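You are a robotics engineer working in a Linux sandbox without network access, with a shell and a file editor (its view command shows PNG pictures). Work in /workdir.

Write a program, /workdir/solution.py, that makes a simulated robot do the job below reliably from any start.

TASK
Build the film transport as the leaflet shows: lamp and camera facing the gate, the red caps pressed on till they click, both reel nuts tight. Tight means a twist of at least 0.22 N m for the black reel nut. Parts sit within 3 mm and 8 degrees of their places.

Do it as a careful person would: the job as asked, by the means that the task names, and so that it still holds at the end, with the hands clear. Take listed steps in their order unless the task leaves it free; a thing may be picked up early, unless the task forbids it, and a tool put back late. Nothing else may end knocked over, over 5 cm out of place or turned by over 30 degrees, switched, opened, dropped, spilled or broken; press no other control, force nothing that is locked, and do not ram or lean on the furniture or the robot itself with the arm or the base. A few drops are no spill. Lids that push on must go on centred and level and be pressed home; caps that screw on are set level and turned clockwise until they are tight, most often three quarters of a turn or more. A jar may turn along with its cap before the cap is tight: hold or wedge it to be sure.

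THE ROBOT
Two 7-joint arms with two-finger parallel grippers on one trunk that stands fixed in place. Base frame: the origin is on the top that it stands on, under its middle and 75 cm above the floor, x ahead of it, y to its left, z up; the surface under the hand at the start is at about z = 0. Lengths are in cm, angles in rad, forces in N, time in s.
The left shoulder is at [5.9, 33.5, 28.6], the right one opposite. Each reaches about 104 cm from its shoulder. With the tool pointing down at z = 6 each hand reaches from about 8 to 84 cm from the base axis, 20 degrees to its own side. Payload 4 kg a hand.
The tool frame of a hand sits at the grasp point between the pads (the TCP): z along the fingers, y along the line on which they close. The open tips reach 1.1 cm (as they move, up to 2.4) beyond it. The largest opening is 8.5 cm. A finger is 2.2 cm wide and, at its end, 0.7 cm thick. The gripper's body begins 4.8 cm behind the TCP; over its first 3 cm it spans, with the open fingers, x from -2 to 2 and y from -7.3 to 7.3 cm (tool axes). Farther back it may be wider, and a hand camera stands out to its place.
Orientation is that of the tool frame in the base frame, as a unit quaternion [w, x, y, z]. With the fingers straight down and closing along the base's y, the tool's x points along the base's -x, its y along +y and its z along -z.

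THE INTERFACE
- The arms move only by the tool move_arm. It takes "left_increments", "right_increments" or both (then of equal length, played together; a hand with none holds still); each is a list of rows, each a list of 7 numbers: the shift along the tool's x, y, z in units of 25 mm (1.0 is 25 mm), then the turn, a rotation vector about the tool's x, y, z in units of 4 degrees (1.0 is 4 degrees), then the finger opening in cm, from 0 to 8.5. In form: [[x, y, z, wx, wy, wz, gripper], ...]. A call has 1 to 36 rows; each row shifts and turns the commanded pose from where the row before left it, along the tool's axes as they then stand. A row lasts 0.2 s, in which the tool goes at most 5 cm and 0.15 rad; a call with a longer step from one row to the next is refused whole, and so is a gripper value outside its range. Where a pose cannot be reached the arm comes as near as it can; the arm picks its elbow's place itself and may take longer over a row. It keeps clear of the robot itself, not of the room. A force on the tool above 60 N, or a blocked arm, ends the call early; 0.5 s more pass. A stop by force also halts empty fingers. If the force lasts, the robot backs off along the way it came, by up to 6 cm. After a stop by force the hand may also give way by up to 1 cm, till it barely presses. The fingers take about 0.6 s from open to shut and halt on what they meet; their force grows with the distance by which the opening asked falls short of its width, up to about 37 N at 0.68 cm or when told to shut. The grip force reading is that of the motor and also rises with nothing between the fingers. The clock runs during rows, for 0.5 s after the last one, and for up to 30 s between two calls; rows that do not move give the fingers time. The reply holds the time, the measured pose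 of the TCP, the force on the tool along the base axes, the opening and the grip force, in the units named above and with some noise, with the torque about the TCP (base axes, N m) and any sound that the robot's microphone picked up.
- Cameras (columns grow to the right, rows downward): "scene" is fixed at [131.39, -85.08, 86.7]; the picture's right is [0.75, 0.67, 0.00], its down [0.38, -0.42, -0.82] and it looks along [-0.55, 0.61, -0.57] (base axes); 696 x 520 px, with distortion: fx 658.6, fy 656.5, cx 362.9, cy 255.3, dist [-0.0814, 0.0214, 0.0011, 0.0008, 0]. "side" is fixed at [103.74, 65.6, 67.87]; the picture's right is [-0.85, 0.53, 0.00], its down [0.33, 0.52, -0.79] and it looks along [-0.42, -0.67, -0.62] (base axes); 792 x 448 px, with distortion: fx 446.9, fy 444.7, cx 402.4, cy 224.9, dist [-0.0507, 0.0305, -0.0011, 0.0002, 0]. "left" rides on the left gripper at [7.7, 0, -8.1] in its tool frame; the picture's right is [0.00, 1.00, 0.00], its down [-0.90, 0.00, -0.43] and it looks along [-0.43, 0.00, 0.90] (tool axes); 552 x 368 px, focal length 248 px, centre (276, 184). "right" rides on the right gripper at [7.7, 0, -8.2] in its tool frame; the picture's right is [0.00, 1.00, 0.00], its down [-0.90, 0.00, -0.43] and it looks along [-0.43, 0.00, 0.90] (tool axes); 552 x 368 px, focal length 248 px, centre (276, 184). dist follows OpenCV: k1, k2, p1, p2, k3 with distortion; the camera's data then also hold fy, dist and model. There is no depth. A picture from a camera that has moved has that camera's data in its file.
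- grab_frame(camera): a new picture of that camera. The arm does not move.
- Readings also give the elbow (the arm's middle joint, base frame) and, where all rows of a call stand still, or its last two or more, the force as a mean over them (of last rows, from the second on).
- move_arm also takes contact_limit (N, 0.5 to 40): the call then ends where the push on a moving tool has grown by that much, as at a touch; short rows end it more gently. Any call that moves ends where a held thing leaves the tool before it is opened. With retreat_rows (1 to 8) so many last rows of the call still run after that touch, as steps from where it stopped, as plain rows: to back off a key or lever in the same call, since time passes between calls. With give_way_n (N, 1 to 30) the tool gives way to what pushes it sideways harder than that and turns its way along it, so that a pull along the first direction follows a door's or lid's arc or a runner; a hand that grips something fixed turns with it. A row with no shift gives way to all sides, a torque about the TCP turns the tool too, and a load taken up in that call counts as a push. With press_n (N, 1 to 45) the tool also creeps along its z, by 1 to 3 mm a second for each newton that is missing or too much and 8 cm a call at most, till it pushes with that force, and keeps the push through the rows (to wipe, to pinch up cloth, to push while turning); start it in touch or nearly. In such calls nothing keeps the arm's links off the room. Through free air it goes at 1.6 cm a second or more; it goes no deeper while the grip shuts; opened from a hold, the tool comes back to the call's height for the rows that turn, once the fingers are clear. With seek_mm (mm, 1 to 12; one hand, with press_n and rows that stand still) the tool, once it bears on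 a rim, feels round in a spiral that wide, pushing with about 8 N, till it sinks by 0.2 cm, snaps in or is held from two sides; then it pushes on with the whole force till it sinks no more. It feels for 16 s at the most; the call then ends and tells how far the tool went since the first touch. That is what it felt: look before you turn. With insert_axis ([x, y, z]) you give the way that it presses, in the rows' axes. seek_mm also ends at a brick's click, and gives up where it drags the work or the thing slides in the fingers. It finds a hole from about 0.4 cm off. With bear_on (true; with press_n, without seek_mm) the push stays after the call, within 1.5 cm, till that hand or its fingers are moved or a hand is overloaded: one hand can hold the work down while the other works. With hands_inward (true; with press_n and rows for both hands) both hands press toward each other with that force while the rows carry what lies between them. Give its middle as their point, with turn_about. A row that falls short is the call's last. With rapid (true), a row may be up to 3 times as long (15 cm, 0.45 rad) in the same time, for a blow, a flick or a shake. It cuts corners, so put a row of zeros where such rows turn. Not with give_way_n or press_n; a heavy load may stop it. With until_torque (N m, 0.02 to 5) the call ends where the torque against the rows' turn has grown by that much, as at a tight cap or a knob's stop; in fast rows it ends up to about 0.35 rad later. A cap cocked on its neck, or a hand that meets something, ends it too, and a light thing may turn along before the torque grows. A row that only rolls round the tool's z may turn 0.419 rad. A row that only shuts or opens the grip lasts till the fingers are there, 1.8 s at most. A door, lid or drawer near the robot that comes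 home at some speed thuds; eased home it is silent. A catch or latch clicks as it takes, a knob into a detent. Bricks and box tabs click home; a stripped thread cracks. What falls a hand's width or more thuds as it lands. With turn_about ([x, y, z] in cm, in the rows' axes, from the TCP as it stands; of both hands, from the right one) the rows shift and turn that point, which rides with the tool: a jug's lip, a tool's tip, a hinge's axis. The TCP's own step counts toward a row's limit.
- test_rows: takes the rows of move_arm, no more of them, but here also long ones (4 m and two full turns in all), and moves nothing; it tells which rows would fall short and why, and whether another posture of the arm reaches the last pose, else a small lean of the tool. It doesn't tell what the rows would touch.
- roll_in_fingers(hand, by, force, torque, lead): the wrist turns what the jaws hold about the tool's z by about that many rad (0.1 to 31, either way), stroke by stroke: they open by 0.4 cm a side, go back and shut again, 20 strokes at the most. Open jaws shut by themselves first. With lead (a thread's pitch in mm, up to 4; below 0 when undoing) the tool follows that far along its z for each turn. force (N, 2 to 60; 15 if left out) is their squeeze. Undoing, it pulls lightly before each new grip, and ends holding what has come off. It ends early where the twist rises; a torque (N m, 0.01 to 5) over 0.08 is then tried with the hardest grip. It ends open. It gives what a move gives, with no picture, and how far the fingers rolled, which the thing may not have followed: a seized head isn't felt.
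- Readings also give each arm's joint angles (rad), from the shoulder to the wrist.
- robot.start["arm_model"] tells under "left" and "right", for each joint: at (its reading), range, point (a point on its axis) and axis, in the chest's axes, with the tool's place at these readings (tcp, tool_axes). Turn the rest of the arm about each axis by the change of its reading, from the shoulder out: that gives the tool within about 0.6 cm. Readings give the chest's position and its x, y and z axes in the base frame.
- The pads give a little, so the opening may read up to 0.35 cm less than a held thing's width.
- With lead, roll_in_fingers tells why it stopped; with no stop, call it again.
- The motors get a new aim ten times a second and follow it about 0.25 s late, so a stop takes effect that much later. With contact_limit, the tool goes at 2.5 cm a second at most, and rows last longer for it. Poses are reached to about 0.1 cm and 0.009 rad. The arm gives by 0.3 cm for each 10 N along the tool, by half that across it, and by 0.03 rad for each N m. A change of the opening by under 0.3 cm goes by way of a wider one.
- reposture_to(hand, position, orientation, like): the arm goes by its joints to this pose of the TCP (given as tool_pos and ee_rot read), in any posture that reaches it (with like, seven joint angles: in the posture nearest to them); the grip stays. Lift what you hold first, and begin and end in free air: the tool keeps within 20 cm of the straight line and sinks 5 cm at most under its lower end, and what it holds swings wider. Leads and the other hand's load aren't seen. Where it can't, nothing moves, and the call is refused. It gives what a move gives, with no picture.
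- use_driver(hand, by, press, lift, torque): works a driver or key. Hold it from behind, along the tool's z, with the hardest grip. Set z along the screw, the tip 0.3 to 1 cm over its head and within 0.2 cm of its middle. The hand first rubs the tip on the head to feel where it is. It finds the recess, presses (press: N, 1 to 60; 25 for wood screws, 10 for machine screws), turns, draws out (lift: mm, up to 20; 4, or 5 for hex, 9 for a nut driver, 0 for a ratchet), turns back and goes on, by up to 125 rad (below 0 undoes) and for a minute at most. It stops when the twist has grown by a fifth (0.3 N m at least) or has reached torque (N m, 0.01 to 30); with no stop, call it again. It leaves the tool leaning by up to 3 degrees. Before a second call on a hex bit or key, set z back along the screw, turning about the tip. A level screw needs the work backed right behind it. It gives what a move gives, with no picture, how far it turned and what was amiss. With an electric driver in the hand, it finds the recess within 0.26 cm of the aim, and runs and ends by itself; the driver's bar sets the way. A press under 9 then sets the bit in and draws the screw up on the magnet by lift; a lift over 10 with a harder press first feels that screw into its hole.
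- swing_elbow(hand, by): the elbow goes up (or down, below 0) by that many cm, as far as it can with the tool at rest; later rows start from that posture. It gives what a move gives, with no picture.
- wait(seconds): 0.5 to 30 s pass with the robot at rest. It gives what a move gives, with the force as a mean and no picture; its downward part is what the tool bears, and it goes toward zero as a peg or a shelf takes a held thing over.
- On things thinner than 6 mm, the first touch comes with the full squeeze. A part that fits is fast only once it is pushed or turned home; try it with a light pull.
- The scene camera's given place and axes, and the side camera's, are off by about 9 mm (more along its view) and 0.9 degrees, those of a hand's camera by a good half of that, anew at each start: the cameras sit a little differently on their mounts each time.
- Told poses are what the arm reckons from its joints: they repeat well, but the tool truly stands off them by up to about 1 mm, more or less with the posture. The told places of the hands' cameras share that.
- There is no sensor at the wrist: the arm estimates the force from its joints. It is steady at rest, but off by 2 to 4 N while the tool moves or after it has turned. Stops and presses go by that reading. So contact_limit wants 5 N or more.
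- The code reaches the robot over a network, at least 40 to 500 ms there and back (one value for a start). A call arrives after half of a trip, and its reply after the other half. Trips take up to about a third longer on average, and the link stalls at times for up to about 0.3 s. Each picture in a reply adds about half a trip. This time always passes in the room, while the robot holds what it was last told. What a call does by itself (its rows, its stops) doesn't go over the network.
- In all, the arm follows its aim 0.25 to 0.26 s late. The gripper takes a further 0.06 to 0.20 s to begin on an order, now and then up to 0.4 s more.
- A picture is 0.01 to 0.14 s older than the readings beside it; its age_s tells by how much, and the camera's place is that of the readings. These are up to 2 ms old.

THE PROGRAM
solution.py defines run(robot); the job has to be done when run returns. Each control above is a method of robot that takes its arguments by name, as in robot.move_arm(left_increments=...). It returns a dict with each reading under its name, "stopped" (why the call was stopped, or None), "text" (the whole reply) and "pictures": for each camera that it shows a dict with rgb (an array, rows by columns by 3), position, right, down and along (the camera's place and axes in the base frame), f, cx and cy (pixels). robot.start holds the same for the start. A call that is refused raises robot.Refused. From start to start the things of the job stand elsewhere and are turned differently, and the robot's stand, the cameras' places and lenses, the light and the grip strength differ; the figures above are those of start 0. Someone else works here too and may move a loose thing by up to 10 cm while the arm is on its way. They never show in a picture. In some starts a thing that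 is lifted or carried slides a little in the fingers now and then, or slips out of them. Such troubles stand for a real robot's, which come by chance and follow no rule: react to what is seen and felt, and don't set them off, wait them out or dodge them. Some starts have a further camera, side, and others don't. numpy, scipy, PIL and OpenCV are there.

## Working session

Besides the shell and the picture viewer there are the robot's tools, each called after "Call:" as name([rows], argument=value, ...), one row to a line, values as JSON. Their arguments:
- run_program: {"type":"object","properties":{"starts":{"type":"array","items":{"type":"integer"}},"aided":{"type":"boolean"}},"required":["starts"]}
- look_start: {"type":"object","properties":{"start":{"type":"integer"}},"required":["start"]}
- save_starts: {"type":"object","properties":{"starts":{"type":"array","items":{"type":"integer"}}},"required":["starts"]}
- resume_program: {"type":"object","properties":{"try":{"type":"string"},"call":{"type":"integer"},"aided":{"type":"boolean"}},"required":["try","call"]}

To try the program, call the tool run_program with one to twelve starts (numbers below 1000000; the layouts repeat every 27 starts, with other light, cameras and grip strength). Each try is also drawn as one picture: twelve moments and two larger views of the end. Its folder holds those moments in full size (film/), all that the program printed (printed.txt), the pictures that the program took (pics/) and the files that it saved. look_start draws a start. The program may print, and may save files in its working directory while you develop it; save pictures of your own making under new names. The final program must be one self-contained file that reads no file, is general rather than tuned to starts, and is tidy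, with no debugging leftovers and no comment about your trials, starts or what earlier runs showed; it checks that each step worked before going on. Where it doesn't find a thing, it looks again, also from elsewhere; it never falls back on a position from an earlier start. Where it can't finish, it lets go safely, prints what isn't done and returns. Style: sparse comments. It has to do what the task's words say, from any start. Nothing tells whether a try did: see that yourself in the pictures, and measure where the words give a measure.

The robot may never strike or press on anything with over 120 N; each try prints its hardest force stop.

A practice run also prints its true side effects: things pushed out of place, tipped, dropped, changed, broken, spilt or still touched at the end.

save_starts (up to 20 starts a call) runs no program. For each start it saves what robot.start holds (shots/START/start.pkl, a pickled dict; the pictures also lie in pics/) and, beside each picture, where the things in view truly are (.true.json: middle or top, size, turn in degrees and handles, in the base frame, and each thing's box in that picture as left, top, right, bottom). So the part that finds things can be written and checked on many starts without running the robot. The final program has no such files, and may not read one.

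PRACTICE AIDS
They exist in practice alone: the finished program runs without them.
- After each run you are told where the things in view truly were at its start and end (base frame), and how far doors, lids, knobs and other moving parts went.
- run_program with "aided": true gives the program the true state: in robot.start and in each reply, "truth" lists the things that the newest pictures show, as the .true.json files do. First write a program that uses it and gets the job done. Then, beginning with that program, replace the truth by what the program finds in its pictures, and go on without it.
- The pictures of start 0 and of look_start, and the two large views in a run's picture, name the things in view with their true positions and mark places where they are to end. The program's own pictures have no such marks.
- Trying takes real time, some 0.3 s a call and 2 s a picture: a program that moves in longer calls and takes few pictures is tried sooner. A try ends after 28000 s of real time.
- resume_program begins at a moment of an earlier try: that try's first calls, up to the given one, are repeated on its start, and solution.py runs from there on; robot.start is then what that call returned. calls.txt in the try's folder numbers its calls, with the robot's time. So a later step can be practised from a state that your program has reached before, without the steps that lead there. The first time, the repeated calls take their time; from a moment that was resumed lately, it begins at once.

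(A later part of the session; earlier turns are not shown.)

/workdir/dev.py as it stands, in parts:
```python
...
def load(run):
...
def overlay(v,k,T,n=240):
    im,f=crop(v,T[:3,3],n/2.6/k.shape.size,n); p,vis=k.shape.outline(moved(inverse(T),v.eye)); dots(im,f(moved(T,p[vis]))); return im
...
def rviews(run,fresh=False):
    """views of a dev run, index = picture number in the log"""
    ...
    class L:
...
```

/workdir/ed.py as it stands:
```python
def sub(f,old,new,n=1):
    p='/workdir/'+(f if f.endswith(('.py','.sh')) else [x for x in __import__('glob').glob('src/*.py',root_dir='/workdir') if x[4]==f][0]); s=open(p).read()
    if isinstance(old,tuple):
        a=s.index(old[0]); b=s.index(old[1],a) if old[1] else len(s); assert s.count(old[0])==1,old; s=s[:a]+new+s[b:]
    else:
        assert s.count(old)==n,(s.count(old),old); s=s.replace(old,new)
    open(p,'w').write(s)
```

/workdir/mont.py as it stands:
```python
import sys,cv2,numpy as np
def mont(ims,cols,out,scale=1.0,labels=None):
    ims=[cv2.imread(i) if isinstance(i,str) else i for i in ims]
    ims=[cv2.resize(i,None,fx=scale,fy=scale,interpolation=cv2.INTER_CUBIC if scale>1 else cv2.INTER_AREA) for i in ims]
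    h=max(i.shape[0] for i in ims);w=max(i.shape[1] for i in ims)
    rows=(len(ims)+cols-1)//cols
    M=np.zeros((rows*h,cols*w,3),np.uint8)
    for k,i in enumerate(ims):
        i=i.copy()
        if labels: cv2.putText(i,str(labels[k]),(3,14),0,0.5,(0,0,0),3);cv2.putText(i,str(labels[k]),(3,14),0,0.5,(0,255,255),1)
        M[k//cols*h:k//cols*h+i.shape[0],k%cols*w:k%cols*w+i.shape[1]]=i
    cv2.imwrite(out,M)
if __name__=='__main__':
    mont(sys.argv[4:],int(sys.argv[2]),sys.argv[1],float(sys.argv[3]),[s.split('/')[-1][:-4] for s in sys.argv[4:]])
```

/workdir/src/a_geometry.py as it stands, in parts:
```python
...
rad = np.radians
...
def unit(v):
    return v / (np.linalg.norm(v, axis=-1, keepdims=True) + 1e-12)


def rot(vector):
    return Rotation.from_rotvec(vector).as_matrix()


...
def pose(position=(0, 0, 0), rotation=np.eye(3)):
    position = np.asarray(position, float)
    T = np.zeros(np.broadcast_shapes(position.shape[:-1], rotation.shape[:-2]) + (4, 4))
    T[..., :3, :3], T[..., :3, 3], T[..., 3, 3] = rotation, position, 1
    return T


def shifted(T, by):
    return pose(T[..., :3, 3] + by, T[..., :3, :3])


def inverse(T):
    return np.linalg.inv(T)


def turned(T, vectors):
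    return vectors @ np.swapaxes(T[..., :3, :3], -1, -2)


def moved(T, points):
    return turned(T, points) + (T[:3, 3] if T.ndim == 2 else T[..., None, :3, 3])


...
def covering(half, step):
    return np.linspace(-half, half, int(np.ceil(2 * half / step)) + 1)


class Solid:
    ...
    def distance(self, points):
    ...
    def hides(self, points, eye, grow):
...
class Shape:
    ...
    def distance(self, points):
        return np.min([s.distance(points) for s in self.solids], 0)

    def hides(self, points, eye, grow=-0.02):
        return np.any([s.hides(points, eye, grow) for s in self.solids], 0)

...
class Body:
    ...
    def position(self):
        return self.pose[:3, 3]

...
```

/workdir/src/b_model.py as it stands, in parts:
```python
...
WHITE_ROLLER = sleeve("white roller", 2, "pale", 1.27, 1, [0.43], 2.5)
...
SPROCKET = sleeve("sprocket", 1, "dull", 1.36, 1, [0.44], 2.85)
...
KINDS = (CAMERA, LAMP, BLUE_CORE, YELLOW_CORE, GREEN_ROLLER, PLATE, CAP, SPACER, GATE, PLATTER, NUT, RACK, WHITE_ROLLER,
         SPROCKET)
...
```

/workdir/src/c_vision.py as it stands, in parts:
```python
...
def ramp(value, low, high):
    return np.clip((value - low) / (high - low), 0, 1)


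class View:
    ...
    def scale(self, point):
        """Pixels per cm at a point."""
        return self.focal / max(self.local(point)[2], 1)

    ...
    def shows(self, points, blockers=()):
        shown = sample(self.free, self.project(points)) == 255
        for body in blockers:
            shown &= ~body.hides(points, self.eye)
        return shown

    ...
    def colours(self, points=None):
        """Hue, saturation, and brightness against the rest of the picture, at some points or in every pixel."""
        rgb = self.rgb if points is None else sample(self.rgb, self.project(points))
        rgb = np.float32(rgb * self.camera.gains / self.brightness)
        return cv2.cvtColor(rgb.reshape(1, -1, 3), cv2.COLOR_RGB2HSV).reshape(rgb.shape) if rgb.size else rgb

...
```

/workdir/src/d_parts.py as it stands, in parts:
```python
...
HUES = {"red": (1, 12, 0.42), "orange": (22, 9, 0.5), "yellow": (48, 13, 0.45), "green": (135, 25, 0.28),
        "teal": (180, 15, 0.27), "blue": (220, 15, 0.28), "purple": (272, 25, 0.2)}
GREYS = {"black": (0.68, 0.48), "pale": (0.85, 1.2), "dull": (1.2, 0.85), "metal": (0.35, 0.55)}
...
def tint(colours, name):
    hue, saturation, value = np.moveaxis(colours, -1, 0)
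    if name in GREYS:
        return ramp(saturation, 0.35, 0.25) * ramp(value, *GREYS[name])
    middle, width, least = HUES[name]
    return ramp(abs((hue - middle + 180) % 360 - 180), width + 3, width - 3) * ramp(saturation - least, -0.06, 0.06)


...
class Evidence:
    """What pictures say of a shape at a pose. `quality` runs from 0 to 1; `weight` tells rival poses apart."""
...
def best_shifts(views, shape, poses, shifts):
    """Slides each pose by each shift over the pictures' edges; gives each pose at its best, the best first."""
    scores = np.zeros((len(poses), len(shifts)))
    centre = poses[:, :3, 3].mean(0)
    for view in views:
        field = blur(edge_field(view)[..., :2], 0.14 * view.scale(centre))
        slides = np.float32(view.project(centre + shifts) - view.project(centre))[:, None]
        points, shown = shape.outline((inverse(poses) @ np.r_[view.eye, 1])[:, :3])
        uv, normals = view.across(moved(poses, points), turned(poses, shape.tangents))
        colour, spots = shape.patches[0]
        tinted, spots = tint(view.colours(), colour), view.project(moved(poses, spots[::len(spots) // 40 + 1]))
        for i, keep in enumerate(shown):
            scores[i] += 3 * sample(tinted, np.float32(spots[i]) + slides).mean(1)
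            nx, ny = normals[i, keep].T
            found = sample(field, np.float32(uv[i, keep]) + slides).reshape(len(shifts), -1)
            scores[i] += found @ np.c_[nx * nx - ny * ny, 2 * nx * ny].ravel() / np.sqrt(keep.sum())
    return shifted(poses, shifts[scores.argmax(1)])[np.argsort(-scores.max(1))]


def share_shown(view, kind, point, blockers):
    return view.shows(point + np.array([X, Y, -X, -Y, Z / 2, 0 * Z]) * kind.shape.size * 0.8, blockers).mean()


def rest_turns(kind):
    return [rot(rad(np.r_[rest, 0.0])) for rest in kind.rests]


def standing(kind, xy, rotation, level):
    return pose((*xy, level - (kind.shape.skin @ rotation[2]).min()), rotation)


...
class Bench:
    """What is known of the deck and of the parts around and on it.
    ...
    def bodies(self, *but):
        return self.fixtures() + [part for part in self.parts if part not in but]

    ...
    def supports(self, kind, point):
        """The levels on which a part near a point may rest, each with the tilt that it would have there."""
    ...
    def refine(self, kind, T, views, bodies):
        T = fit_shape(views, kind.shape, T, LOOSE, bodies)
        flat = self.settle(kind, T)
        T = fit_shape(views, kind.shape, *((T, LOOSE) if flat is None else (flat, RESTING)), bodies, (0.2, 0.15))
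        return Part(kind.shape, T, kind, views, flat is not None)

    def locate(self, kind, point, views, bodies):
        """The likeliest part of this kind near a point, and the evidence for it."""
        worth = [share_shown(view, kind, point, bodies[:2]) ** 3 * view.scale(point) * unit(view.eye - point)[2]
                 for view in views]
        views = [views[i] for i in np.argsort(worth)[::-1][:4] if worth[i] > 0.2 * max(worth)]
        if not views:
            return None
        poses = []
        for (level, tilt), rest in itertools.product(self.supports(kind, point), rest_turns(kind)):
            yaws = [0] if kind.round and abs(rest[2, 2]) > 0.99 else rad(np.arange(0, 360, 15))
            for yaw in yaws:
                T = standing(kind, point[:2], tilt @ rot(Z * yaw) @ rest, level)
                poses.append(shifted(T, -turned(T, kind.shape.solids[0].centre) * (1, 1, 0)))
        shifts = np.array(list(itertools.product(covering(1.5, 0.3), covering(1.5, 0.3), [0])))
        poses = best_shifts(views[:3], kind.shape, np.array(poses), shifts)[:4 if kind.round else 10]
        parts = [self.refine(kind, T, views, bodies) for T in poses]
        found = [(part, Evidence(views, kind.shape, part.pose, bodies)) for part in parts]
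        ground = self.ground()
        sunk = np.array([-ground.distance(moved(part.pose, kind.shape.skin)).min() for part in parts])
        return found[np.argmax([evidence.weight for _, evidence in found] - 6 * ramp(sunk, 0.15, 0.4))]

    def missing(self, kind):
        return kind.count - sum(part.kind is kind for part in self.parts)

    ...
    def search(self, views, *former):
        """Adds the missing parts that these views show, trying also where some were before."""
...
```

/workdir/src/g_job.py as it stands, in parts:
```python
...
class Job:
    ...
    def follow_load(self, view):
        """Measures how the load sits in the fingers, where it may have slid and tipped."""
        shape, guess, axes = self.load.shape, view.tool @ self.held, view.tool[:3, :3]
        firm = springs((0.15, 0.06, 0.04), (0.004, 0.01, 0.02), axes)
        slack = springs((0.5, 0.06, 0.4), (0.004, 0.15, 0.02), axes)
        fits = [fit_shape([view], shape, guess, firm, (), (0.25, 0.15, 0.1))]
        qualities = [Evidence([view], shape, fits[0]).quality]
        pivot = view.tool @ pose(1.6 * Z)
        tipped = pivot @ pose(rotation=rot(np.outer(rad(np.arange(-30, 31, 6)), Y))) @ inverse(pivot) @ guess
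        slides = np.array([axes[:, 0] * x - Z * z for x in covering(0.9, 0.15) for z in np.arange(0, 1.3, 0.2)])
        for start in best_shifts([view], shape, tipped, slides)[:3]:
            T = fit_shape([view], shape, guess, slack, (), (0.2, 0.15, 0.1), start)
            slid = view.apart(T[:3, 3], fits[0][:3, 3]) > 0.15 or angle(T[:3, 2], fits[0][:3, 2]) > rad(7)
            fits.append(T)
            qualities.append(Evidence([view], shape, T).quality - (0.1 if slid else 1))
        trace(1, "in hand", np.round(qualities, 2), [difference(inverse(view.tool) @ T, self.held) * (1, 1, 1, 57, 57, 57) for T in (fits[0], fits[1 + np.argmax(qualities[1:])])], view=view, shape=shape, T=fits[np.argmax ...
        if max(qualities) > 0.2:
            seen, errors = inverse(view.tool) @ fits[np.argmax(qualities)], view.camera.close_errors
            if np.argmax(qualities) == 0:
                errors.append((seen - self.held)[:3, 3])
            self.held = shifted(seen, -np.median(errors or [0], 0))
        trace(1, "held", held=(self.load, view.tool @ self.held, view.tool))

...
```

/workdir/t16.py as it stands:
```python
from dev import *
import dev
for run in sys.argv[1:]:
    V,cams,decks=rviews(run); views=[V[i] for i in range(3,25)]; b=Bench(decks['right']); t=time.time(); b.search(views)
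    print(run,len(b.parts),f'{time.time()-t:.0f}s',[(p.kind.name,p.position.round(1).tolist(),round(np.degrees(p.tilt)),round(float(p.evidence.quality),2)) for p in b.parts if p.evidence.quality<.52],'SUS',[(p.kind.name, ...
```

```bash
cd /workdir && cat > t17.py <<'E'
from dev import *
ims=[];lab=[]
for run,kind,c in(('015_start217',SPROCKET,(71.75,-37.75,1.3)),('015_start226',WHITE_ROLLER,(54.8,32.6,1.3))):
    V,cams,decks=rviews(run); views=[V[i] for i in range(3,25)]; b=Bench(decks['right']); c=np.array(c)
    print([(l,R[:,2].round(1).tolist()) for l,R in b.supports(kind,c)])
    orig=b.refine; L=[]
    import dev
    bs=dev.best_shifts
    def spy(*a): 
        r=bs(*a); L.extend(r); return r
    dev.best_shifts=spy
    p,e=b.locate(kind,c,views,b.bodies()); dev.best_shifts=bs
    for i,T in enumerate(L):
        if i<8 or abs(T[2,2])>.1:
            q=b.refine(kind,T,p.views,b.bodies()); ev=Evidence(p.views,kind.shape,q.pose,b.bodies()); print(i,T[:3,3].round(1),T[:3,2].round(1),'->',q.position.round(1),q.pose[:3,2].round(1),round(ev.quality,2),round(ev.weight))
    for v in p.views: ims.append(overlay(v,kind,p.pose,160)); lab.append('')
mont(ims,8,'v/a.png',1,lab)
E
python3 t17.py
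```

```text
[(np.float64(0.0), [0.0, 0.0, 1.0]), (np.float64(1.1), [0.0, 0.0, 1.0]), (array(0.), [0.2, -0.1, 1.0]), (array(0.), [0.3, -0.2, 0.9]), (array(0.), [0.5, -0.3, 0.8]), (array(0.), [0.6, -0.4, 0.6])]
0 [ 71.2 -37.2   1.3] [0.3 1.  0. ] -> [ 71.  -37.2   2. ] [ 0.3  0.9 -0.1] 0.18 -13
1 [ 71.2 -37.2   1.5] [0.  1.  0.1] -> [ 71.3 -37.4   1.4] [-0.1  1.  -0. ] 0.23 -14
2 [ 71.2 -37.2   1.5] [-0.3 -1.  -0.1] -> [ 71.1 -37.4   1.6] [-0.2 -1.  -0. ] 0.23 0
3 [ 71.2 -37.2   1.3] [-0.3 -1.   0. ] -> [ 71.  -37.2   2. ] [-0.3 -0.9  0.1] 0.18 -13
4 [ 71.2 -37.2   1.5] [-0.  -1.  -0.1] -> [ 71.3 -37.4   1.4] [ 0.1 -1.   0. ] 0.23 -14
5 [ 71.2 -37.2   1.5] [0.3 1.  0.1] -> [ 71.1 -37.4   1.6] [0.2 1.  0. ] 0.23 0
6 [ 70.8 -37.2   2.4] [0.3 1.  0. ] -> [ 70.9 -37.2   2.3] [ 0.2  1.  -0.2] 0.16 -12
7 [ 71.2 -37.2   1.4] [0.3 1.  0.1] -> [ 71.  -37.2   2.1] [ 0.3  0.9 -0.1] 0.21 -16
15 [ 71.4 -37.2   1.7] [ 0.8  0.2 -0.6] -> [ 71.3 -37.1   1.9] [ 0.7  0.2 -0.7] 0.36 21
16 [ 71.4 -37.2   1.7] [ 0.7 -0.1 -0.7] -> [ 71.4 -37.1   1.6] [ 0.6 -0.1 -0.8] 0.36 27
17 [ 71.4 -37.2   1.7] [ 0.8 -0.2 -0.6] -> [ 71.4 -37.2   1.7] [ 0.7 -0.2 -0.7] 0.34 17
18 [ 71.4 -37.2   1.7] [-0.8 -0.2  0.6] -> [ 71.3 -37.1   1.9] [-0.7 -0.2  0.7] 0.36 21
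19 [ 71.2 -37.2   1.5] [-0.  -1.  -0.2] -> [ 71.3 -37.4   1.3] [ 0.1 -1.   0. ] 0.25 -15
20 [ 71.4 -37.2   1.7] [-0.8  0.2  0.6] -> [ 71.4 -37.2   1.7] [-0.7  0.2  0.7] 0.34 17
22 [ 71.2 -37.4   1.6] [ 0.4 -0.5 -0.8] -> [ 71.3 -37.4   1.7] [ 0.5 -0.5 -0.7] 0.33 19
23 [ 71.4 -37.2   1.7] [ 0.9  0.1 -0.5] -> [ 71.2 -37.2   2.3] [ 0.9 -0.  -0.4] 0.35 15
24 [ 70.6 -37.8   1.7] [-0.5  0.6  0.6] -> [ 70.5 -38.1   1.8] [-0.6  0.6  0.5] 0.16 -29
25 [ 71.4 -36.8   1.7] [ 0.8  0.4 -0.5] -> [ 71.3 -37.    1.9] [ 0.7  0.3 -0.7] 0.34 18
26 [ 71.4 -37.2   1.6] [ 0.5 -0.3  0.8] -> [ 71.4 -37.2   1.7] [ 0.6 -0.1  0.8] 0.57 82
28 [ 71.4 -37.2   1.7] [-0.7  0.1  0.7] -> [ 71.4 -37.1   1.6] [-0.6  0.1  0.8] 0.36 27
29 [ 71.4 -37.2   1.7] [-0.9 -0.1  0.5] -> [ 71.2 -37.2   2.3] [-0.9  0.   0.4] 0.35 15
30 [ 71.2 -37.2   1.5] [0.  1.  0.2] -> [ 71.3 -37.4   1.3] [-0.1  1.  -0. ] 0.25 -15
32 [ 70.6 -37.8   1.7] [ 0.5 -0.6 -0.6] -> [ 70.5 -38.1   1.8] [ 0.6 -0.6 -0.5] 0.16 -29
34 [ 71.2 -37.2   1.5] [-0.3 -0.9 -0.2] -> [ 71.1 -37.4   1.6] [-0.2 -1.  -0.1] 0.24 -10
35 [ 71.2 -37.4   1.6] [ 0.6 -0.3 -0.8] -> [ 71.2 -37.5   1.7] [ 0.5 -0.3 -0.8] 0.29 18
37 [ 71.4 -37.2   1.6] [ 0.9 -0.2 -0.4] -> [ 71.4 -37.2   1.8] [ 0.9 -0.1 -0.3] 0.34 10
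39 [ 71.2 -37.2   1.5] [-0.2  1.   0.1] -> [ 71.1 -37.3   1.9] [-0.3  0.9  0. ] 0.29 4
41 [ 71.2 -37.4   1.6] [-0.4  0.5  0.8] -> [ 71.3 -37.4   1.7] [-0.5  0.5  0.7] 0.33 19
42 [ 71.2 -37.4   1.7] [ 0.7 -0.4 -0.6] -> [ 71.4 -37.2   1.7] [ 0.7 -0.2 -0.7] 0.32 11
43 [ 71.4 -36.8   1.7] [-0.8 -0.4  0.5] -> [ 71.3 -37.    1.9] [-0.7 -0.3  0.7] 0.34 18
46 [ 71.2 -37.4   1.6] [ 0.2 -0.9 -0.3] -> [ 71.1 -37.4   1.7] [ 0.1 -1.  -0. ] 0.27 0
47 [ 71.4 -37.2   1.6] [-0.9  0.2  0.4] -> [ 71.4 -37.2   1.8] [-0.9  0.1  0.3] 0.34 10
48 [ 71.2 -37.2   1.5] [ 0.2 -1.  -0.1] -> [ 71.1 -37.3   1.9] [ 0.3 -0.9 -0. ] 0.29 4
51 [ 71.2 -37.4   1.6] [-0.2  0.9  0.3] -> [ 71.1 -37.4   1.7] [-0.1  1.   0. ] 0.27 0
52 [ 71.4 -37.2   1.6] [-0.9 -0.   0.3] -> [ 71.4 -37.2   1.8] [-0.9  0.1  0.3] 0.34 10
53 [ 71.2 -37.8   1.7] [ 0.2 -0.7 -0.7] -> [ 71.1 -37.4   1.9] [ 0.3 -0.6 -0.7] 0.34 25
54 [ 71.4 -37.2   1.6] [ 0.9  0.3 -0.4] -> [ 71.4 -37.1   1.8] [ 0.7  0.3 -0.6] 0.34 21
55 [ 70.8 -37.8   1.6] [-0.6  0.7  0.4] -> [ 71.2 -37.8   1.1] [-0.7  0.6  0.4] 0.21 -25
56 [ 71.2 -37.8   1.7] [-0.2  0.7  0.7] -> [ 71.1 -37.4   1.9] [-0.3  0.6  0.7] 0.34 25
58 [ 71.2 -37.2   1.5] [0.3 0.9 0.2] -> [ 71.1 -37.4   1.6] [0.2 1.  0.1] 0.24 -10
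59 [ 71.2 -36.6   1.7] [ 0.1 -0.9 -0.5] -> [ 71.1 -36.5   1.8] [ 0.  -1.  -0.3] 0.32 -12
60 [ 71.4 -37.2   1.6] [ 0.9  0.  -0.3] -> [ 71.4 -37.2   1.8] [ 0.9 -0.1 -0.3] 0.34 10
61 [ 71.2 -37.8   1.7] [ 0.3 -0.8 -0.5] -> [ 71.2 -37.5   1.8] [ 0.3 -0.6 -0.7] 0.34 22
63 [ 71.2 -36.6   1.7] [ 0.  -0.8 -0.6] -> [ 71.1 -36.5   1.9] [-0.  -0.9 -0.5] 0.27 -10
65 [ 71.2 -37.4   1.6] [-0.6  0.3  0.8] -> [ 71.2 -37.5   1.7] [-0.5  0.3  0.8] 0.29 18
66 [ 71.2 -37.4   1.6] [ 0.8 -0.5 -0.4] -> [ 71.4 -37.2   1.9] [ 0.8 -0.4 -0.3] 0.34 11
67 [ 71.2 -37.8   1.7] [-0.3  0.8  0.5] -> [ 71.2 -37.5   1.8] [-0.3  0.6  0.7] 0.34 22
68 [ 71.4 -37.2   1.6] [-0.9 -0.3  0.4] -> [ 71.4 -37.1   1.8] [-0.7 -0.3  0.6] 0.34 21
69 [ 71.2 -37.4   1.6] [-0.8  0.5  0.4] -> [ 71.4 -37.2   1.9] [-0.8  0.4  0.3] 0.34 11
70 [ 71.2 -36.8   1.6] [-0.1 -0.9 -0.3] -> [ 71.  -36.8   2.2] [-0.1 -1.  -0.1] 0.27 3
71 [ 70.8 -37.8   1.6] [ 0.6 -0.7 -0.4] -> [ 71.2 -37.8   1.1] [ 0.7 -0.6 -0.4] 0.21 -25
72 [ 70.6 -38.    1.6] [ 0.4 -0.8 -0.4] -> [ 70.2 -38.1   1.9] [ 0.4 -0.8 -0.5] 0.15 -24
73 [ 71.2 -37.4   1.7] [-0.7  0.4  0.6] -> [ 71.4 -37.2   1.7] [-0.7  0.2  0.7] 0.32 11
75 [ 70.8 -37.4   1. ] [0. 0. 1.] -> [ 71.2 -37.3   1. ] [-0.2  0.1  1. ] 0.34 19
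76 [ 71.4 -36.8   1.7] [ 0.6 -0.4  0.6] -> [ 71.4 -37.    1.7] [ 0.6 -0.3  0.8] 0.45 46
77 [ 71.2 -36.8   1.7] [-0.2 -0.9 -0.4] -> [ 71.3 -36.9   1.4] [-0.2 -0.9 -0.5] 0.24 -19
78 [ 71.2 -36.6   1.7] [-0.   0.8  0.6] -> [ 71.1 -36.5   1.9] [0.  0.9 0.5] 0.27 -10
79 [ 70.8 -39.    1.6] [0.1 0.9 0.3] -> [ 71.2 -39.    1. ] [0.1 0.9 0.4] 0.19 -10
80 [ 70.6 -38.    1.6] [-0.4  0.8  0.4] -> [ 70.2 -38.1   1.9] [-0.4  0.8  0.5] 0.15 -24
81 [ 70.2 -37.4   1.5] [-0.7 -0.7  0.1] -> [ 70.1 -37.4   1.7] [-0.7 -0.7  0.2] 0.21 -36
82 [ 71.2 -36.6   1.5] [-0.6 -0.7  0.1] -> [ 71.1 -36.7   1.5] [-0.7 -0.7  0.3] 0.27 -33
83 [ 71.2 -36.6   1.7] [-0.1  0.9  0.5] -> [ 71.1 -36.5   1.8] [-0.   1.   0.3] 0.32 -12
84 [ 71.4 -36.8   1.6] [ 0.7  0.6 -0.3] -> [ 71.3 -37.    2.1] [ 0.7  0.6 -0.4] 0.32 3
85 [ 71.4 -36.8   1.5] [ 0.6  0.7 -0.1] -> [ 71.2 -36.9   2.1] [ 0.7  0.7 -0.4] 0.32 1
86 [ 70.2 -37.4   1.5] [ 0.7  0.7 -0.1] -> [ 70.1 -37.4   1.7] [ 0.7  0.7 -0.2] 0.21 -36
87 [ 71.2 -36.8   1.7] [0.2 0.9 0.4] -> [ 71.3 -36.9   1.4] [0.2 0.9 0.5] 0.24 -19
88 [ 71.2 -37.2   1.6] [0.4 0.9 0.2] -> [ 71.2 -37.2   1.3] [0.3 0.9 0.2] 0.25 -17
89 [ 71.2 -36.8   1.6] [-0.7 -0.6  0.3] -> [ 71.1 -36.9   2.3] [-0.7 -0.6  0.3] 0.34 12
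93 [ 71.2 -37.2   1.6] [-0.4 -0.9 -0.2] -> [ 71.2 -37.2   1.3] [-0.3 -0.9 -0.2] 0.25 -17
94 [ 71.4 -37.2   1.6] [-0.9 -0.3  0.3] -> [ 71.4 -37.1   1.6] [-0.9 -0.3  0.4] 0.31 3
95 [ 71.4 -37.2   1.6] [ 0.9  0.3 -0.3] -> [ 71.4 -37.1   1.6] [ 0.9  0.3 -0.4] 0.31 3
98 [ 71.4 -36.8   1.6] [ 0.8  0.5 -0.3] -> [ 71.2 -36.9   2.2] [ 0.7  0.6 -0.3] 0.34 6
100 [ 71.4 -37.4   1.5] [ 0.5 -0.9 -0.2] -> [ 71.4 -37.2   1.5] [ 0.6 -0.8 -0.3] 0.26 -14
102 [ 71.4 -36.8   1.6] [-0.8 -0.5  0.3] -> [ 71.2 -36.9   2.2] [-0.7 -0.6  0.3] 0.34 6
103 [ 71.4 -37.2   1.5] [ 0.3 -0.2  0.9] -> [ 71.4 -37.2   1.7] [ 0.6 -0.1  0.8] 0.56 80
104 [ 71.4 -37.4   1.5] [-0.5  0.9  0.2] -> [ 71.4 -37.2   1.5] [-0.6  0.8  0.3] 0.26 -14
106 [ 71.4 -37.2   1.5] [-0.8 -0.5  0.2] -> [ 71.2 -36.9   2.3] [-0.7 -0.6  0.3] 0.35 11
107 [ 71.8 -36.6   1.5] [ 0.8  0.5 -0.2] -> [ 71.8 -36.4   1.6] [ 0.8  0.6 -0.1] 0.13 -23
108 [ 70.2 -37.4   2.1] [0. 0. 1.] -> [ 70.  -37.5   2.7] [-0.   0.2  1. ] 0.2 -27
109 [ 70.6 -39.2   1.2] [ 0.2 -0.1  1. ] -> [ 70.7 -39.    1. ] [ 0.3 -0.1  0.9] 0.06 -46
111 [ 71.4 -37.4   1.5] [-0.7  0.7  0.2] -> [ 71.4 -37.4   1.5] [-0.7  0.7  0.3] 0.35 11
116 [ 71.4 -37.4   1.5] [ 0.7 -0.7 -0.2] -> [ 71.4 -37.4   1.5] [ 0.7 -0.7 -0.3] 0.35 11
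127 [ 71.4 -37.4   1.5] [-0.9  0.5  0.2] -> [ 71.4 -37.3   1.9] [-0.8  0.5  0.3] 0.35 14
128 [ 70.8 -39.2   1.5] [-1.  -0.   0.2] -> [ 71.  -39.    1.4] [-1.   0.1  0. ] 0.06 -50
129 [ 71.2 -37.4   1.5] [-1.  -0.3  0.1] -> [ 71.1 -37.5   1.4] [-1.  -0.3  0. ] 0.2 -40
130 [ 70.8 -39.2   1.5] [ 1.   0.  -0.2] -> [ 71.  -39.    1.4] [ 1.  -0.1 -0. ] 0.06 -50
132 [ 71.2 -37.4   1.5] [ 1.   0.3 -0.1] -> [ 71.1 -37.5   1.4] [ 1.   0.3 -0. ] 0.2 -40
134 [ 71.4 -36.8   1.5] [ 0.9 -0.5 -0.2] -> [ 71.5 -37.    1.2] [ 0.7 -0.5 -0.5] 0.28 -1
137 [ 70.6 -39.2   1.5] [-1.   0.2  0.2] -> [ 70.4 -39.3   2. ] [-0.8  0.5  0.3] 0.05 -29
139 [ 70.6 -39.2   1.5] [ 1.  -0.2 -0.2] -> [ 70.4 -39.3   2. ] [ 0.8 -0.5 -0.3] 0.05 -29
[(np.float64(0.0), [0.0, 0.0, 1.0]), (np.float64(1.1), [0.0, 0.0, 1.0]), (array(0.), [-0.0, 0.2, 1.0]), (array(0.), [-0.0, 0.4, 0.9]), (array(0.), [-0.0, 0.6, 0.8]), (array(0.), [-0.0, 0.8, 0.6])]
0 [54.8 32.6  1.3] [-0.7  0.7  0. ] -> [54.8 32.6  1.3] [-0.7  0.7  0. ] 0.31 1
1 [54.8 32.6  1.3] [ 0.7 -0.7  0. ] -> [54.8 32.6  1.3] [ 0.7 -0.7 -0. ] 0.32 -1
2 [54.8 32.6  1.4] [-0.9  0.5 -0.1] -> [54.8 32.6  1.4] [-0.9  0.5 -0.2] 0.32 -6
3 [54.8 32.6  1.5] [-0.7  0.6 -0.3] -> [54.8 32.5  1.7] [-0.8  0.5 -0.2] 0.33 2
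4 [54.5 32.6  1.6] [-0.5 -0.6  0.7] -> [54.7 32.5  1.9] [-0.6 -0.4  0.7] 0.36 16
5 [54.8 32.6  1.4] [-0.7  0.7 -0.1] -> [54.7 32.7  1.2] [-0.8  0.5 -0.2] 0.31 -8
6 [55.1 32.6  1.4] [-0.   0.4  0.9] -> [54.7 32.5  1.8] [0.4 0.5 0.8] 0.76 133
7 [54.8 32.6  1.6] [-0.7 -0.5  0.5] -> [54.7 32.5  1.8] [-0.6 -0.3  0.7] 0.4 23
9 [54.8 32.6  1.4] [ 0.7 -0.7  0.1] -> [54.7 32.7  1.2] [ 0.8 -0.6  0.2] 0.33 1
10 [54.5 32.3  1. ] [0. 0. 1.] -> [54.5 32.4  1.1] [ 0.  -0.2  1. ] 0.41 14
12 [54.8 32.6  1.4] [-0.9  0.5 -0.2] -> [54.8 32.5  1.7] [-0.9  0.5 -0.2] 0.34 6
13 [54.8 32.3  1.6] [-0.5 -0.7  0.5] -> [54.8 32.4  1.5] [-0.4 -0.8  0.5] 0.39 5
14 [54.8 32.6  1.6] [-0.3 -0.6  0.7] -> [54.8 32.4  1.9] [-0.2 -0.6  0.8] 0.41 16
16 [54.8 32.3  1.6] [ 0.5  0.7 -0.5] -> [54.8 32.4  1.5] [ 0.4  0.8 -0.5] 0.38 3
17 [54.8 32.6  1.5] [ 0.7 -0.6  0.3] -> [54.8 32.5  1.7] [ 0.8 -0.5  0.2] 0.33 4
18 [54.8 32.6  1.6] [ 0.5  0.6 -0.7] -> [54.7 32.4  1.9] [ 0.4  0.5 -0.8] 0.39 10
19 [54.8 32.6  1.6] [ 0.3  0.6 -0.7] -> [54.8 32.4  1.9] [ 0.2  0.6 -0.8] 0.41 14
20 [54.8 32.6  1.6] [-0.  -0.6  0.8] -> [54.8 32.4  1.9] [-0.2 -0.6  0.8] 0.42 18
21 [54.8 32.6  1.6] [ 0.7  0.5 -0.5] -> [54.7 32.5  1.7] [ 0.6  0.3 -0.7] 0.38 15
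22 [54.8 32.6  1.6] [-0.3  0.6 -0.7] -> [54.8 32.4  1.9] [-0.2  0.6 -0.8] 0.4 21
23 [54.8 32.6  1.6] [ 0.3 -0.6  0.7] -> [54.8 32.4  1.9] [ 0.2 -0.6  0.8] 0.4 19
24 [54.8 32.6  1.6] [ 0.   0.6 -0.8] -> [54.8 32.4  1.9] [ 0.2  0.6 -0.8] 0.42 18
25 [54.8 32.6  1.4] [ 0.9 -0.5  0.2] -> [54.8 32.5  1.7] [ 0.8 -0.5  0.2] 0.33 4
27 [54.8 32.6  1.6] [-0.7  0.6 -0.4] -> [54.8 32.5  1.7] [-0.8  0.6 -0.2] 0.33 4
28 [54.8 32.3  1.6] [ 0.3  0.8 -0.6] -> [54.8 32.4  1.5] [ 0.4  0.8 -0.5] 0.38 5
29 [54.8 32.6  1.2] [-0.   0.2  1. ] -> [54.7 32.5  1.6] [0.4 0.4 0.8] 0.59 83
30 [54.8 32.6  1.6] [-0.5  0.7 -0.5] -> [54.9 32.5  1.8] [-0.5  0.7 -0.5] 0.35 15
32 [54.8 32.6  2.1] [0. 0. 1.] -> [54.9 32.7  1.6] [0.2 0.2 1. ] 0.49 49
33 [54.8 32.6  1.6] [-0.9 -0.3  0.4] -> [54.6 32.5  1.5] [-0.9 -0.2  0.4] 0.33 1
34 [54.8 32.3  1.6] [-0.3 -0.8  0.6] -> [54.8 32.4  1.5] [-0.4 -0.8  0.5] 0.39 7
35 [54.8 32.3  1.5] [-0.5  0.8 -0.4] -> [54.9 32.5  1.5] [-0.5  0.8 -0. ] 0.28 -4
36 [55.1 32.3  1.6] [-0.   0.6  0.8] -> [54.7 32.5  1.8] [0.4 0.5 0.8] 0.76 134
38 [54.8 32.3  1.5] [-0.9  0.4 -0.3] -> [54.9 32.4  1.6] [-0.8  0.4 -0.3] 0.31 -10
40 [54.8 32.6  1.6] [ 0.5 -0.7  0.5] -> [54.9 32.5  1.8] [ 0.5 -0.7  0.5] 0.36 18
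42 [54.8 32.6  1.6] [ 0.7 -0.6  0.4] -> [54.8 32.5  1.7] [ 0.8 -0.6  0.2] 0.33 2
43 [54.8 32.3  1.6] [ 0.   0.9 -0.4] -> [54.8 32.2  2. ] [ 0.1  1.  -0.2] 0.33 2
45 [54.8 32.3  1.6] [-0.  -0.9  0.4] -> [54.8 32.2  2. ] [-0.1 -1.   0.2] 0.33 -1
46 [54.8 32.6  1.6] [-0.7 -0.6  0.4] -> [54.8 32.5  1.4] [-0.7 -0.6  0.5] 0.33 1
48 [54.8 32.6  1.6] [ 0.7  0.6 -0.4] -> [54.8 32.5  1.4] [ 0.6  0.6 -0.5] 0.34 -3
49 [54.8 32.6  1.5] [ 0.9  0.3 -0.4] -> [54.6 32.5  1.5] [ 0.9  0.2 -0.4] 0.35 9
50 [54.8 32.3  1.6] [ 0.3  0.9 -0.4] -> [54.7 32.4  1.6] [ 0.3  0.8 -0.5] 0.37 2
52 [55.1 32.   1.6] [-0.   0.8  0.6] -> [54.7 32.4  1.8] [0.4 0.5 0.8] 0.75 130
53 [54.8 32.3  1.5] [-0.5 -0.8  0.4] -> [54.8 32.5  1.4] [-0.4 -0.8  0.4] 0.37 1
54 [54.8 32.6  1.5] [ 0.5  0.8 -0.4] -> [54.8 32.5  1.4] [ 0.4  0.8 -0.5] 0.38 7
55 [54.8 32.3  1.6] [-0.3 -0.9  0.4] -> [54.7 32.4  1.6] [-0.4 -0.8  0.5] 0.39 3
56 [54.8 32.3  1.5] [ 0.5 -0.8  0.4] -> [54.9 32.5  1.3] [ 0.5 -0.9 -0. ] 0.31 -2
57 [54.8 32.3  1.6] [-0.9  0.3 -0.4] -> [54.9 32.3  1.4] [-0.8  0.3 -0.4] 0.31 -9
59 [54.8 32.6  1.4] [-0.5  0.9 -0.2] -> [54.9 32.5  1.3] [-0.5  0.9  0. ] 0.3 -2
61 [54.5 32.6  1.6] [-0.  -0.8  0.6] -> [54.6 32.5  1.5] [ 0.  -0.9  0.5] 0.34 2
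63 [54.8 32.6  1.6] [-0.3  0.8 -0.6] -> [54.9 32.4  1.8] [-0.2  0.8 -0.6] 0.34 2
64 [54.5 32.6  1.4] [ 1.   0.2 -0.2] -> [54.5 32.6  1.5] [ 1.   0.  -0.3] 0.31 1
65 [54.8 32.3  1.6] [-0.3  0.9 -0.4] -> [54.8 32.3  1.8] [-0.2  1.  -0.2] 0.25 -5
66 [54.8 32.6  1.6] [ 0.3 -0.8  0.6] -> [54.9 32.4  1.8] [ 0.2 -0.8  0.6] 0.33 2
67 [54.8 32.6  1.5] [ 0.9 -0.4  0.3] -> [54.8 32.5  1.8] [ 0.8 -0.5  0.2] 0.34 3
68 [54.5 32.6  1.4] [-1.  -0.2  0.2] -> [54.5 32.6  1.5] [-1.  -0.1  0.3] 0.34 3
70 [54.8 32.3  1.6] [-0.7  0.5 -0.5] -> [54.9 32.4  1.6] [-0.8  0.5 -0.4] 0.31 -8
71 [54.8 32.6  1.4] [-1.   0.2 -0.1] -> [54.8 32.6  1.6] [-0.9  0.4 -0.1] 0.35 14
72 [54.8 32.6  1.4] [ 0.5 -0.9  0.2] -> [54.9 32.6  1.3] [ 0.6 -0.8 -0. ] 0.31 -8
73 [54.8 32.3  1.6] [ 0.3 -0.9  0.4] -> [54.9 32.3  1.8] [ 0.2 -1.   0.2] 0.27 -3
74 [54.8 32.6  1.6] [ 0.   0.8 -0.6] -> [54.8 32.4  1.9] [ 0.1  0.7 -0.7] 0.35 1
75 [54.5 32.6  1.4] [-1.  -0.2  0.2] -> [54.5 32.5  1.5] [-1.  -0.1  0.2] 0.31 -10
76 [54.8 32.6  1.6] [ 0.5 -0.6  0.7] -> [54.9 32.6  1.4] [ 0.5 -0.6  0.7] 0.31 -8
77 [54.8 32.6  1.6] [-0.5  0.6 -0.7] -> [55.  32.4  1.6] [-0.4  0.6 -0.7] 0.33 6
78 [54.8 32.3  1.5] [ 0.9 -0.3  0.4] -> [54.9 32.3  1.4] [ 0.8 -0.3  0.4] 0.33 -4
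80 [54.8 32.6  1.5] [-0.9 -0.4  0.3] -> [54.7 32.5  1.4] [-0.8 -0.4  0.5] 0.31 -2
81 [54.8 32.3  1.6] [ 0.7 -0.5  0.5] -> [54.9 32.4  1.6] [ 0.8 -0.5  0.4] 0.32 -4
83 [54.8 32.6  1.4] [-1.   0.2 -0.2] -> [54.8 32.6  1.7] [-0.9  0.3 -0.1] 0.35 6
86 [54.5 32.6  1.4] [ 1.   0.2 -0.2] -> [54.5 32.5  1.3] [1.  0.2 0. ] 0.24 -31
87 [54.8 32.3  1.4] [-0.3  0.9 -0.2] -> [54.9 32.4  1.7] [-0.2  1.  -0.2] 0.27 -5
88 [54.8 32.6  1.4] [ 0.3  0.9 -0.2] -> [54.7 32.8  1. ] [ 0.4  0.9 -0.2] 0.34 1
89 [54.8 32.3  1.4] [ 0.3 -0.9  0.2] -> [54.9 32.4  1.5] [ 0.2 -1.   0.2] 0.28 2
92 [54.8 32.6  1.4] [ 0.   1.  -0.2] -> [54.7 32.5  1.4] [ 0.1  0.9 -0.4] 0.33 -5
93 [54.8 32.6  1.5] [ 0.9  0.4 -0.3] -> [54.8 32.5  1.4] [ 0.8  0.5 -0.5] 0.32 -3
96 [54.8 32.6  1.4] [-0.3 -0.9  0.2] -> [54.7 32.8  1. ] [-0.4 -0.9  0.2] 0.34 2
97 [54.8 32.3  1.4] [-0.  -1.   0.2] -> [54.9 32.2  1.9] [-0.1 -1.   0.2] 0.33 -5
98 [54.8 32.6  1.4] [ 1.  -0.2  0.2] -> [54.8 32.6  1.7] [ 0.9 -0.3  0.1] 0.35 7
101 [54.8 32.6  1.4] [ 1.  -0.2  0.1] -> [54.8 32.5  1.7] [ 0.9 -0.3  0. ] 0.36 4
102 [54.8 32.6  1.4] [ 0.5  0.9 -0.2] -> [54.7 32.8  0.9] [ 0.4  0.9 -0.2] 0.35 -1
105 [54.8 32.3  1.5] [-0.7 -0.6  0.3] -> [54.8 32.5  1.4] [-0.6 -0.6  0.5] 0.35 -3
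106 [54.8 32.3  1.4] [-1.   0.2 -0.2] -> [54.6 32.3  1.3] [-1.   0.2 -0. ] 0.28 -9
107 [54.8 32.6  1.5] [ 0.7  0.6 -0.3] -> [54.8 32.5  1.4] [ 0.6  0.7 -0.5] 0.34 -1
108 [54.5 32.6  1.4] [-1.  -0.2  0.1] -> [54.5 32.5  1.3] [-1.  -0.2  0. ] 0.24 -24
112 [54.8 32.6  1.4] [-0.5 -0.9  0.2] -> [54.7 32.8  0.9] [-0.4 -0.9  0.2] 0.35 -2
122 [54.8 32.6  1.4] [ 1.  -0.2  0.2] -> [54.8 32.5  1.6] [ 1.  -0.3  0.1] 0.3 -7
123 [54.2 32.6  1.4] [-0.9 -0.5  0.2] -> [54.3 32.5  1.7] [-0.9 -0.3  0.3] 0.26 -26
125 [55.1 32.9  1.4] [ 1.   0.2 -0.1] -> [55.2 32.8  1.8] [0.9 0.4 0. ] 0.32 -20
127 [54.5 32.6  1.4] [ 0.9  0.5 -0.2] -> [54.5 32.5  1.3] [ 1.   0.3 -0. ] 0.25 -22
140 [54.2 32.6  1.4] [-0.7 -0.7  0.1] -> [54.4 32.5  1.3] [-0.8 -0.6  0. ] 0.24 -33
142 [54.8 32.9  1.4] [ 0.7  0.7 -0.1] -> [54.9 32.8  1.3] [ 0.6  0.8 -0.2] 0.21 -28
```

View /workdir/v/a.png

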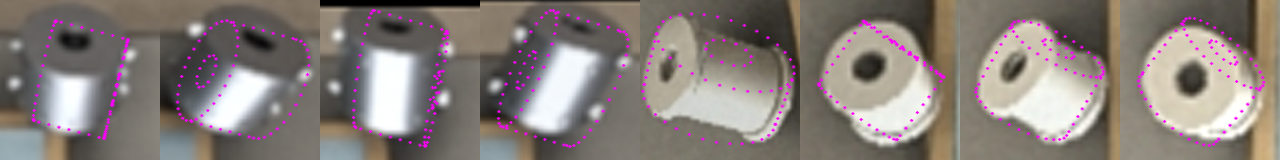

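```bash
cd /workdir && python3 - <<'E'
from ed import sub
sub('d','''gives each pose at its best, the best first."""''','''gives each pose at its best, and their ranking."""''')
sub('d','''    return shifted(poses, shifts[scores.argmax(1)])[np.argsort(-scores.max(1))]''','''    return shifted(poses, shifts[scores.argmax(1)]), np.argsort(-scores.max(1))''')
sub('g','''        for start in best_shifts([view], shape, tipped, slides)[:3]:
''','''        starts, ranking = best_shifts([view], shape, tipped, slides)
        for start in starts[ranking[:3]]:
''')
sub('d',('    def locate(self, kind','    def missing(self'),'''    def likely_poses(self, kind, point, views):
        """Rough poses near a point: the best of all, and the best for each way that the part can lie."""
        poses, ways = [], []
        for (level, tilt), (way, rest) in itertools.product(self.supports(kind, point), enumerate(rest_turns(kind))):
            yaws = [0] if kind.round and abs(rest[2, 2]) > 0.99 else rad(np.arange(0, 360, 15))
            for yaw in yaws:
                T = standing(kind, point[:2], tilt @ rot(Z * yaw) @ rest, level)
                poses.append(shifted(T, -turned(T, kind.shape.solids[0].centre) * (1, 1, 0)))
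                ways.append(way)
        shifts = np.array(list(itertools.product(covering(1.5, 0.3), covering(1.5, 0.3), [0])))
        poses, ranking = best_shifts(views, kind.shape, np.array(poses), shifts)
        leaders = [ranking[np.array(ways)[ranking] == way][:4 if way == 0 else 2] for way in set(ways)]
        return poses[np.union1d(ranking[:4 if kind.round else 10], np.concatenate(leaders))]

    def locate(self, kind, point, views, bodies):
        """The likeliest part of this kind near a point, and the evidence for it."""
        worth = [share_shown(view, kind, point, bodies[:2]) ** 3 * view.scale(point) * unit(view.eye - point)[2]
                 for view in views]
        views = [views[i] for i in np.argsort(worth)[::-1][:4] if worth[i] > 0.2 * max(worth)]
        if not views:
            return None
        ground = self.ground()

        def examine(T):
            part = self.refine(kind, T, views, bodies)
            return part, Evidence(views, kind.shape, part.pose, bodies)

        def merit(found):
            sunk = -ground.distance(moved(found[0].pose, kind.shape.skin)).min()
            return found[1].weight - 6 * ramp(sunk, 0.15, 0.4)

        best = max(map(examine, self.likely_poses(kind, point, views[:3])), key=merit)
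        return max(best, examine(best[0].pose), key=merit)

''')
E
(python3 t16.py 015_start217 015_start226 015_start216 015_start218 015_start219 015_start221 > v/o1.txt &  python3 t16.py 015_start222 015_start224 015_start225 015_start230 015_start231 015_start241 > v/o2.txt; wait); cat v/o1.txt v/o2.txt
```

```text
015_start217 21 38s [] SUS []
015_start226 21 56s [] SUS []
015_start216 21 35s [] SUS []
015_start218 21 34s [] SUS []
015_start219 21 30s [] SUS []
015_start221 21 34s [] SUS []
015_start222 21 34s [] SUS []
015_start224 21 56s [] SUS []
015_start225 21 34s [] SUS []
015_start230 21 30s [('film gate', [33.0, -36.8, 3.4], 0, 0.51)] SUS []
015_start231 21 31s [] SUS []
015_start241 21 32s [] SUS []
```

```bash
cd /workdir && grep "SETBACK\|lost" runs/015_*/out.txt | grep -v "out of reach\|no sprocket\|met something over the red\|held thing left" | sed 's/runs.015_start//; s/.out.txt//' | cut -c1-120; python3 - <<'E'
import glob,re
import numpy as np
# margins: first 'fitted?' verdicts, peak forces
Q=[];F=[]
for d in sorted(glob.glob('/workdir/runs/015_*')):
    place=''
    for l in open(d+'/all.txt'):
        if '=====' in l: place=l.split('===== ')[1].strip()
        if 'fitted?' in l:
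            a=[float(x) for x in l.split()[2:5]]
            if a[0]<.4 or a[0]<a[1]+.05: Q.append((d[-3:],place[:22],a))
        m=re.search(r'\] F \[([^\]]*)\]',l)
        if m and np.linalg.norm([float(x) for x in m[1].split()])>16: F.append((d[-3:],place[:12],l.split()[1],m[1]))
print(*Q,sep='\n'); print(F)
E
```

```text
217:[174|6m|p31] SETBACK the fingers did not get the pressure plate
217:[357|13m|p49] SETBACK the fingers did not get the brass spacer
219:[923|30m|p99] SETBACK the red cap slipped out
('216', 'film gate', [0.39, 0.19, 0.95])
('217', 'film gate', [0.38, 0.19, 0.95])
('218', 'film gate', [0.37, 0.17, 0.97])
('218', 'pressure plate', [0.37, 0.02, 0.71])
('218', 'sprocket on the left i', [0.38, 0.18, 0.74])
('219', 'film gate', [0.34, 0.15, 0.97])
('219', 'green roller on the ri', [0.39, 0.25, 0.18])
('221', 'film gate', [0.38, 0.19, 0.98])
('222', 'film gate', [0.31, 0.22, 0.98])
('224', 'film gate', [0.37, 0.24, 0.91])
('226', 'film gate', [0.37, 0.19, 0.97])
('231', 'film gate', [0.35, 0.2, 0.98])
('231', 'sprocket on the left i', [0.36, 0.11, 0.82])
('241', 'film gate', [0.39, 0.2, 0.98])
[('216', 'red cap on t', 'move_arm', '-10.4 5.8 27.9'), ('216', 'red cap on t', 'move_arm', '-7.4 -3.3 27.5'), ('218', 'reel nut on ', 'move_arm', ' 3.7 15.1 8.7'), ('219', 'red cap on t', 'move_arm', '-10.3 -4.2 28.8'), ('222', 'red cap on t', 'move_arm', '-10.8 -4.5 28.9'), ('225', 'red cap on t', 'move_arm', '-9. 5.9 26.8'), ('225', 'red cap on t', 'move_arm', '-8.2 -2.7 28.5'), ('231', 'red cap on t', 'move_arm', '-7.8 -4.2 26.4')]
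```

```bash
cd /workdir && cat > t18.py <<'E'
from dev import *
import collections
R=collections.defaultdict(list)
for d in sorted(glob.glob('runs/01[345]_*')):
    V,cams,decks=rviews(d[5:])
    for f in sorted(glob.glob(d+'/dbg/*_fi.pkl')):
        i,n,T,_=pickle.load(open(f,'rb')); k=[k for k in KINDS if k.name==n][0]; v=V[i]; c,s=k.shape.patches[0]
        s=moved(T,s[~k.shape.hides(s,moved(inverse(T),v.eye))]); s=s[v.shows(s)]
        if len(s)<3: continue
        h=v.colours(s); t=tint(h,c).mean(); h[:,0]=(h[:,0]+30)%360-30; R[n].append((t,*np.median(h,0),int(d.split('start')[1]),i))
for n,a in R.items():
    a=np.array(a); k=[k for k in KINDS if k.name==n][0]; p=lambda j,r:np.percentile(a[:,j],[0,10,50,90,100]).round(r).tolist()
    print(n,HUES.get(k.colour,GREYS.get(k.colour)),'tint',p(0,2)[:3],'H',p(1,0),'S',p(2,2)[::2],'V',p(3,2)[::2],a[a[:,0].argmin(),4:])
E
python3 t18.py
```

```text
film gate (0.68, 0.48) tint [0.82, 0.9, 0.94] H [30.0, 37.0, 41.0, 46.0, 52.0] S [0.08, 0.15, 0.18] V [0.25, 0.29, 0.42] [127.  27.]
pressure plate (22, 9, 0.5) tint [0.71, 0.76, 0.95] H [21.0, 21.0, 21.0, 22.0, 22.0] S [0.61, 0.71, 0.78] V [0.73, 0.9, 1.31] [142.  33.]
camera (272, 25, 0.2) tint [0.5, 0.6, 0.76] H [268.0, 268.0, 269.0, 272.0, 273.0] S [0.21, 0.35, 0.38] V [0.49, 0.6, 0.76] [147.  41.]
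lamp house (180, 15, 0.27) tint [0.44, 0.6, 0.76] H [167.0, 170.0, 174.0, 177.0, 179.0] S [0.25, 0.36, 0.47] V [0.44, 0.54, 0.61] [124.  50.]
brass spacer (48, 13, 0.45) tint [0.26, 0.43, 0.59] H [39.0, 39.0, 40.0, 41.0, 42.0] S [0.35, 0.5, 0.59] V [0.67, 0.84, 0.97] [151.  47.]
white roller (0.85, 1.2) tint [0.53, 0.61, 0.66] H [36.0, 37.0, 39.0, 41.0, 43.0] S [0.1, 0.12, 0.15] V [1.02, 1.12, 1.28] [139.  49.]
sprocket (1.2, 0.85) tint [0.71, 0.77, 0.83] H [23.0, 26.0, 33.0, 37.0, 42.0] S [0.05, 0.07, 0.1] V [0.67, 0.78, 0.86] [156.  72.]
green roller (135, 25, 0.28) tint [0.17, 0.19, 0.28] H [96.0, 97.0, 101.0, 108.0, 114.0] S [0.25, 0.28, 0.33] V [0.73, 0.79, 0.86] [128.  77.]
red cap (1, 12, 0.42) tint [0.45, 0.52, 0.64] H [2.0, 3.0, 5.0, 11.0, 16.0] S [0.39, 0.56, 0.64] V [0.61, 0.85, 1.03] [161.  88.]
reel platter (0.35, 0.55) tint [0.94, 0.99, 1.0] H [11.0, 20.0, 29.0, 33.0, 37.0] S [0.02, 0.05, 0.07] V [0.81, 0.95, 1.3] [139.  82.]
blue core (220, 15, 0.28) tint [0.43, 0.46, 0.7] H [219.0, 220.0, 222.0, 224.0, 225.0] S [0.24, 0.39, 0.47] V [0.46, 0.49, 0.66] [161. 107.]
yellow core (48, 13, 0.45) tint [0.27, 0.49, 0.73] H [39.0, 40.0, 41.0, 43.0, 43.0] S [0.33, 0.56, 0.65] V [0.64, 0.75, 0.95] [111. 117.]
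reel nut (0.68, 0.48) tint [0.57, 0.6, 0.77] H [21.0, 31.0, 38.0, 46.0, 86.0] S [0.03, 0.08, 0.14] V [0.33, 0.36, 0.47] [124. 131.]
```

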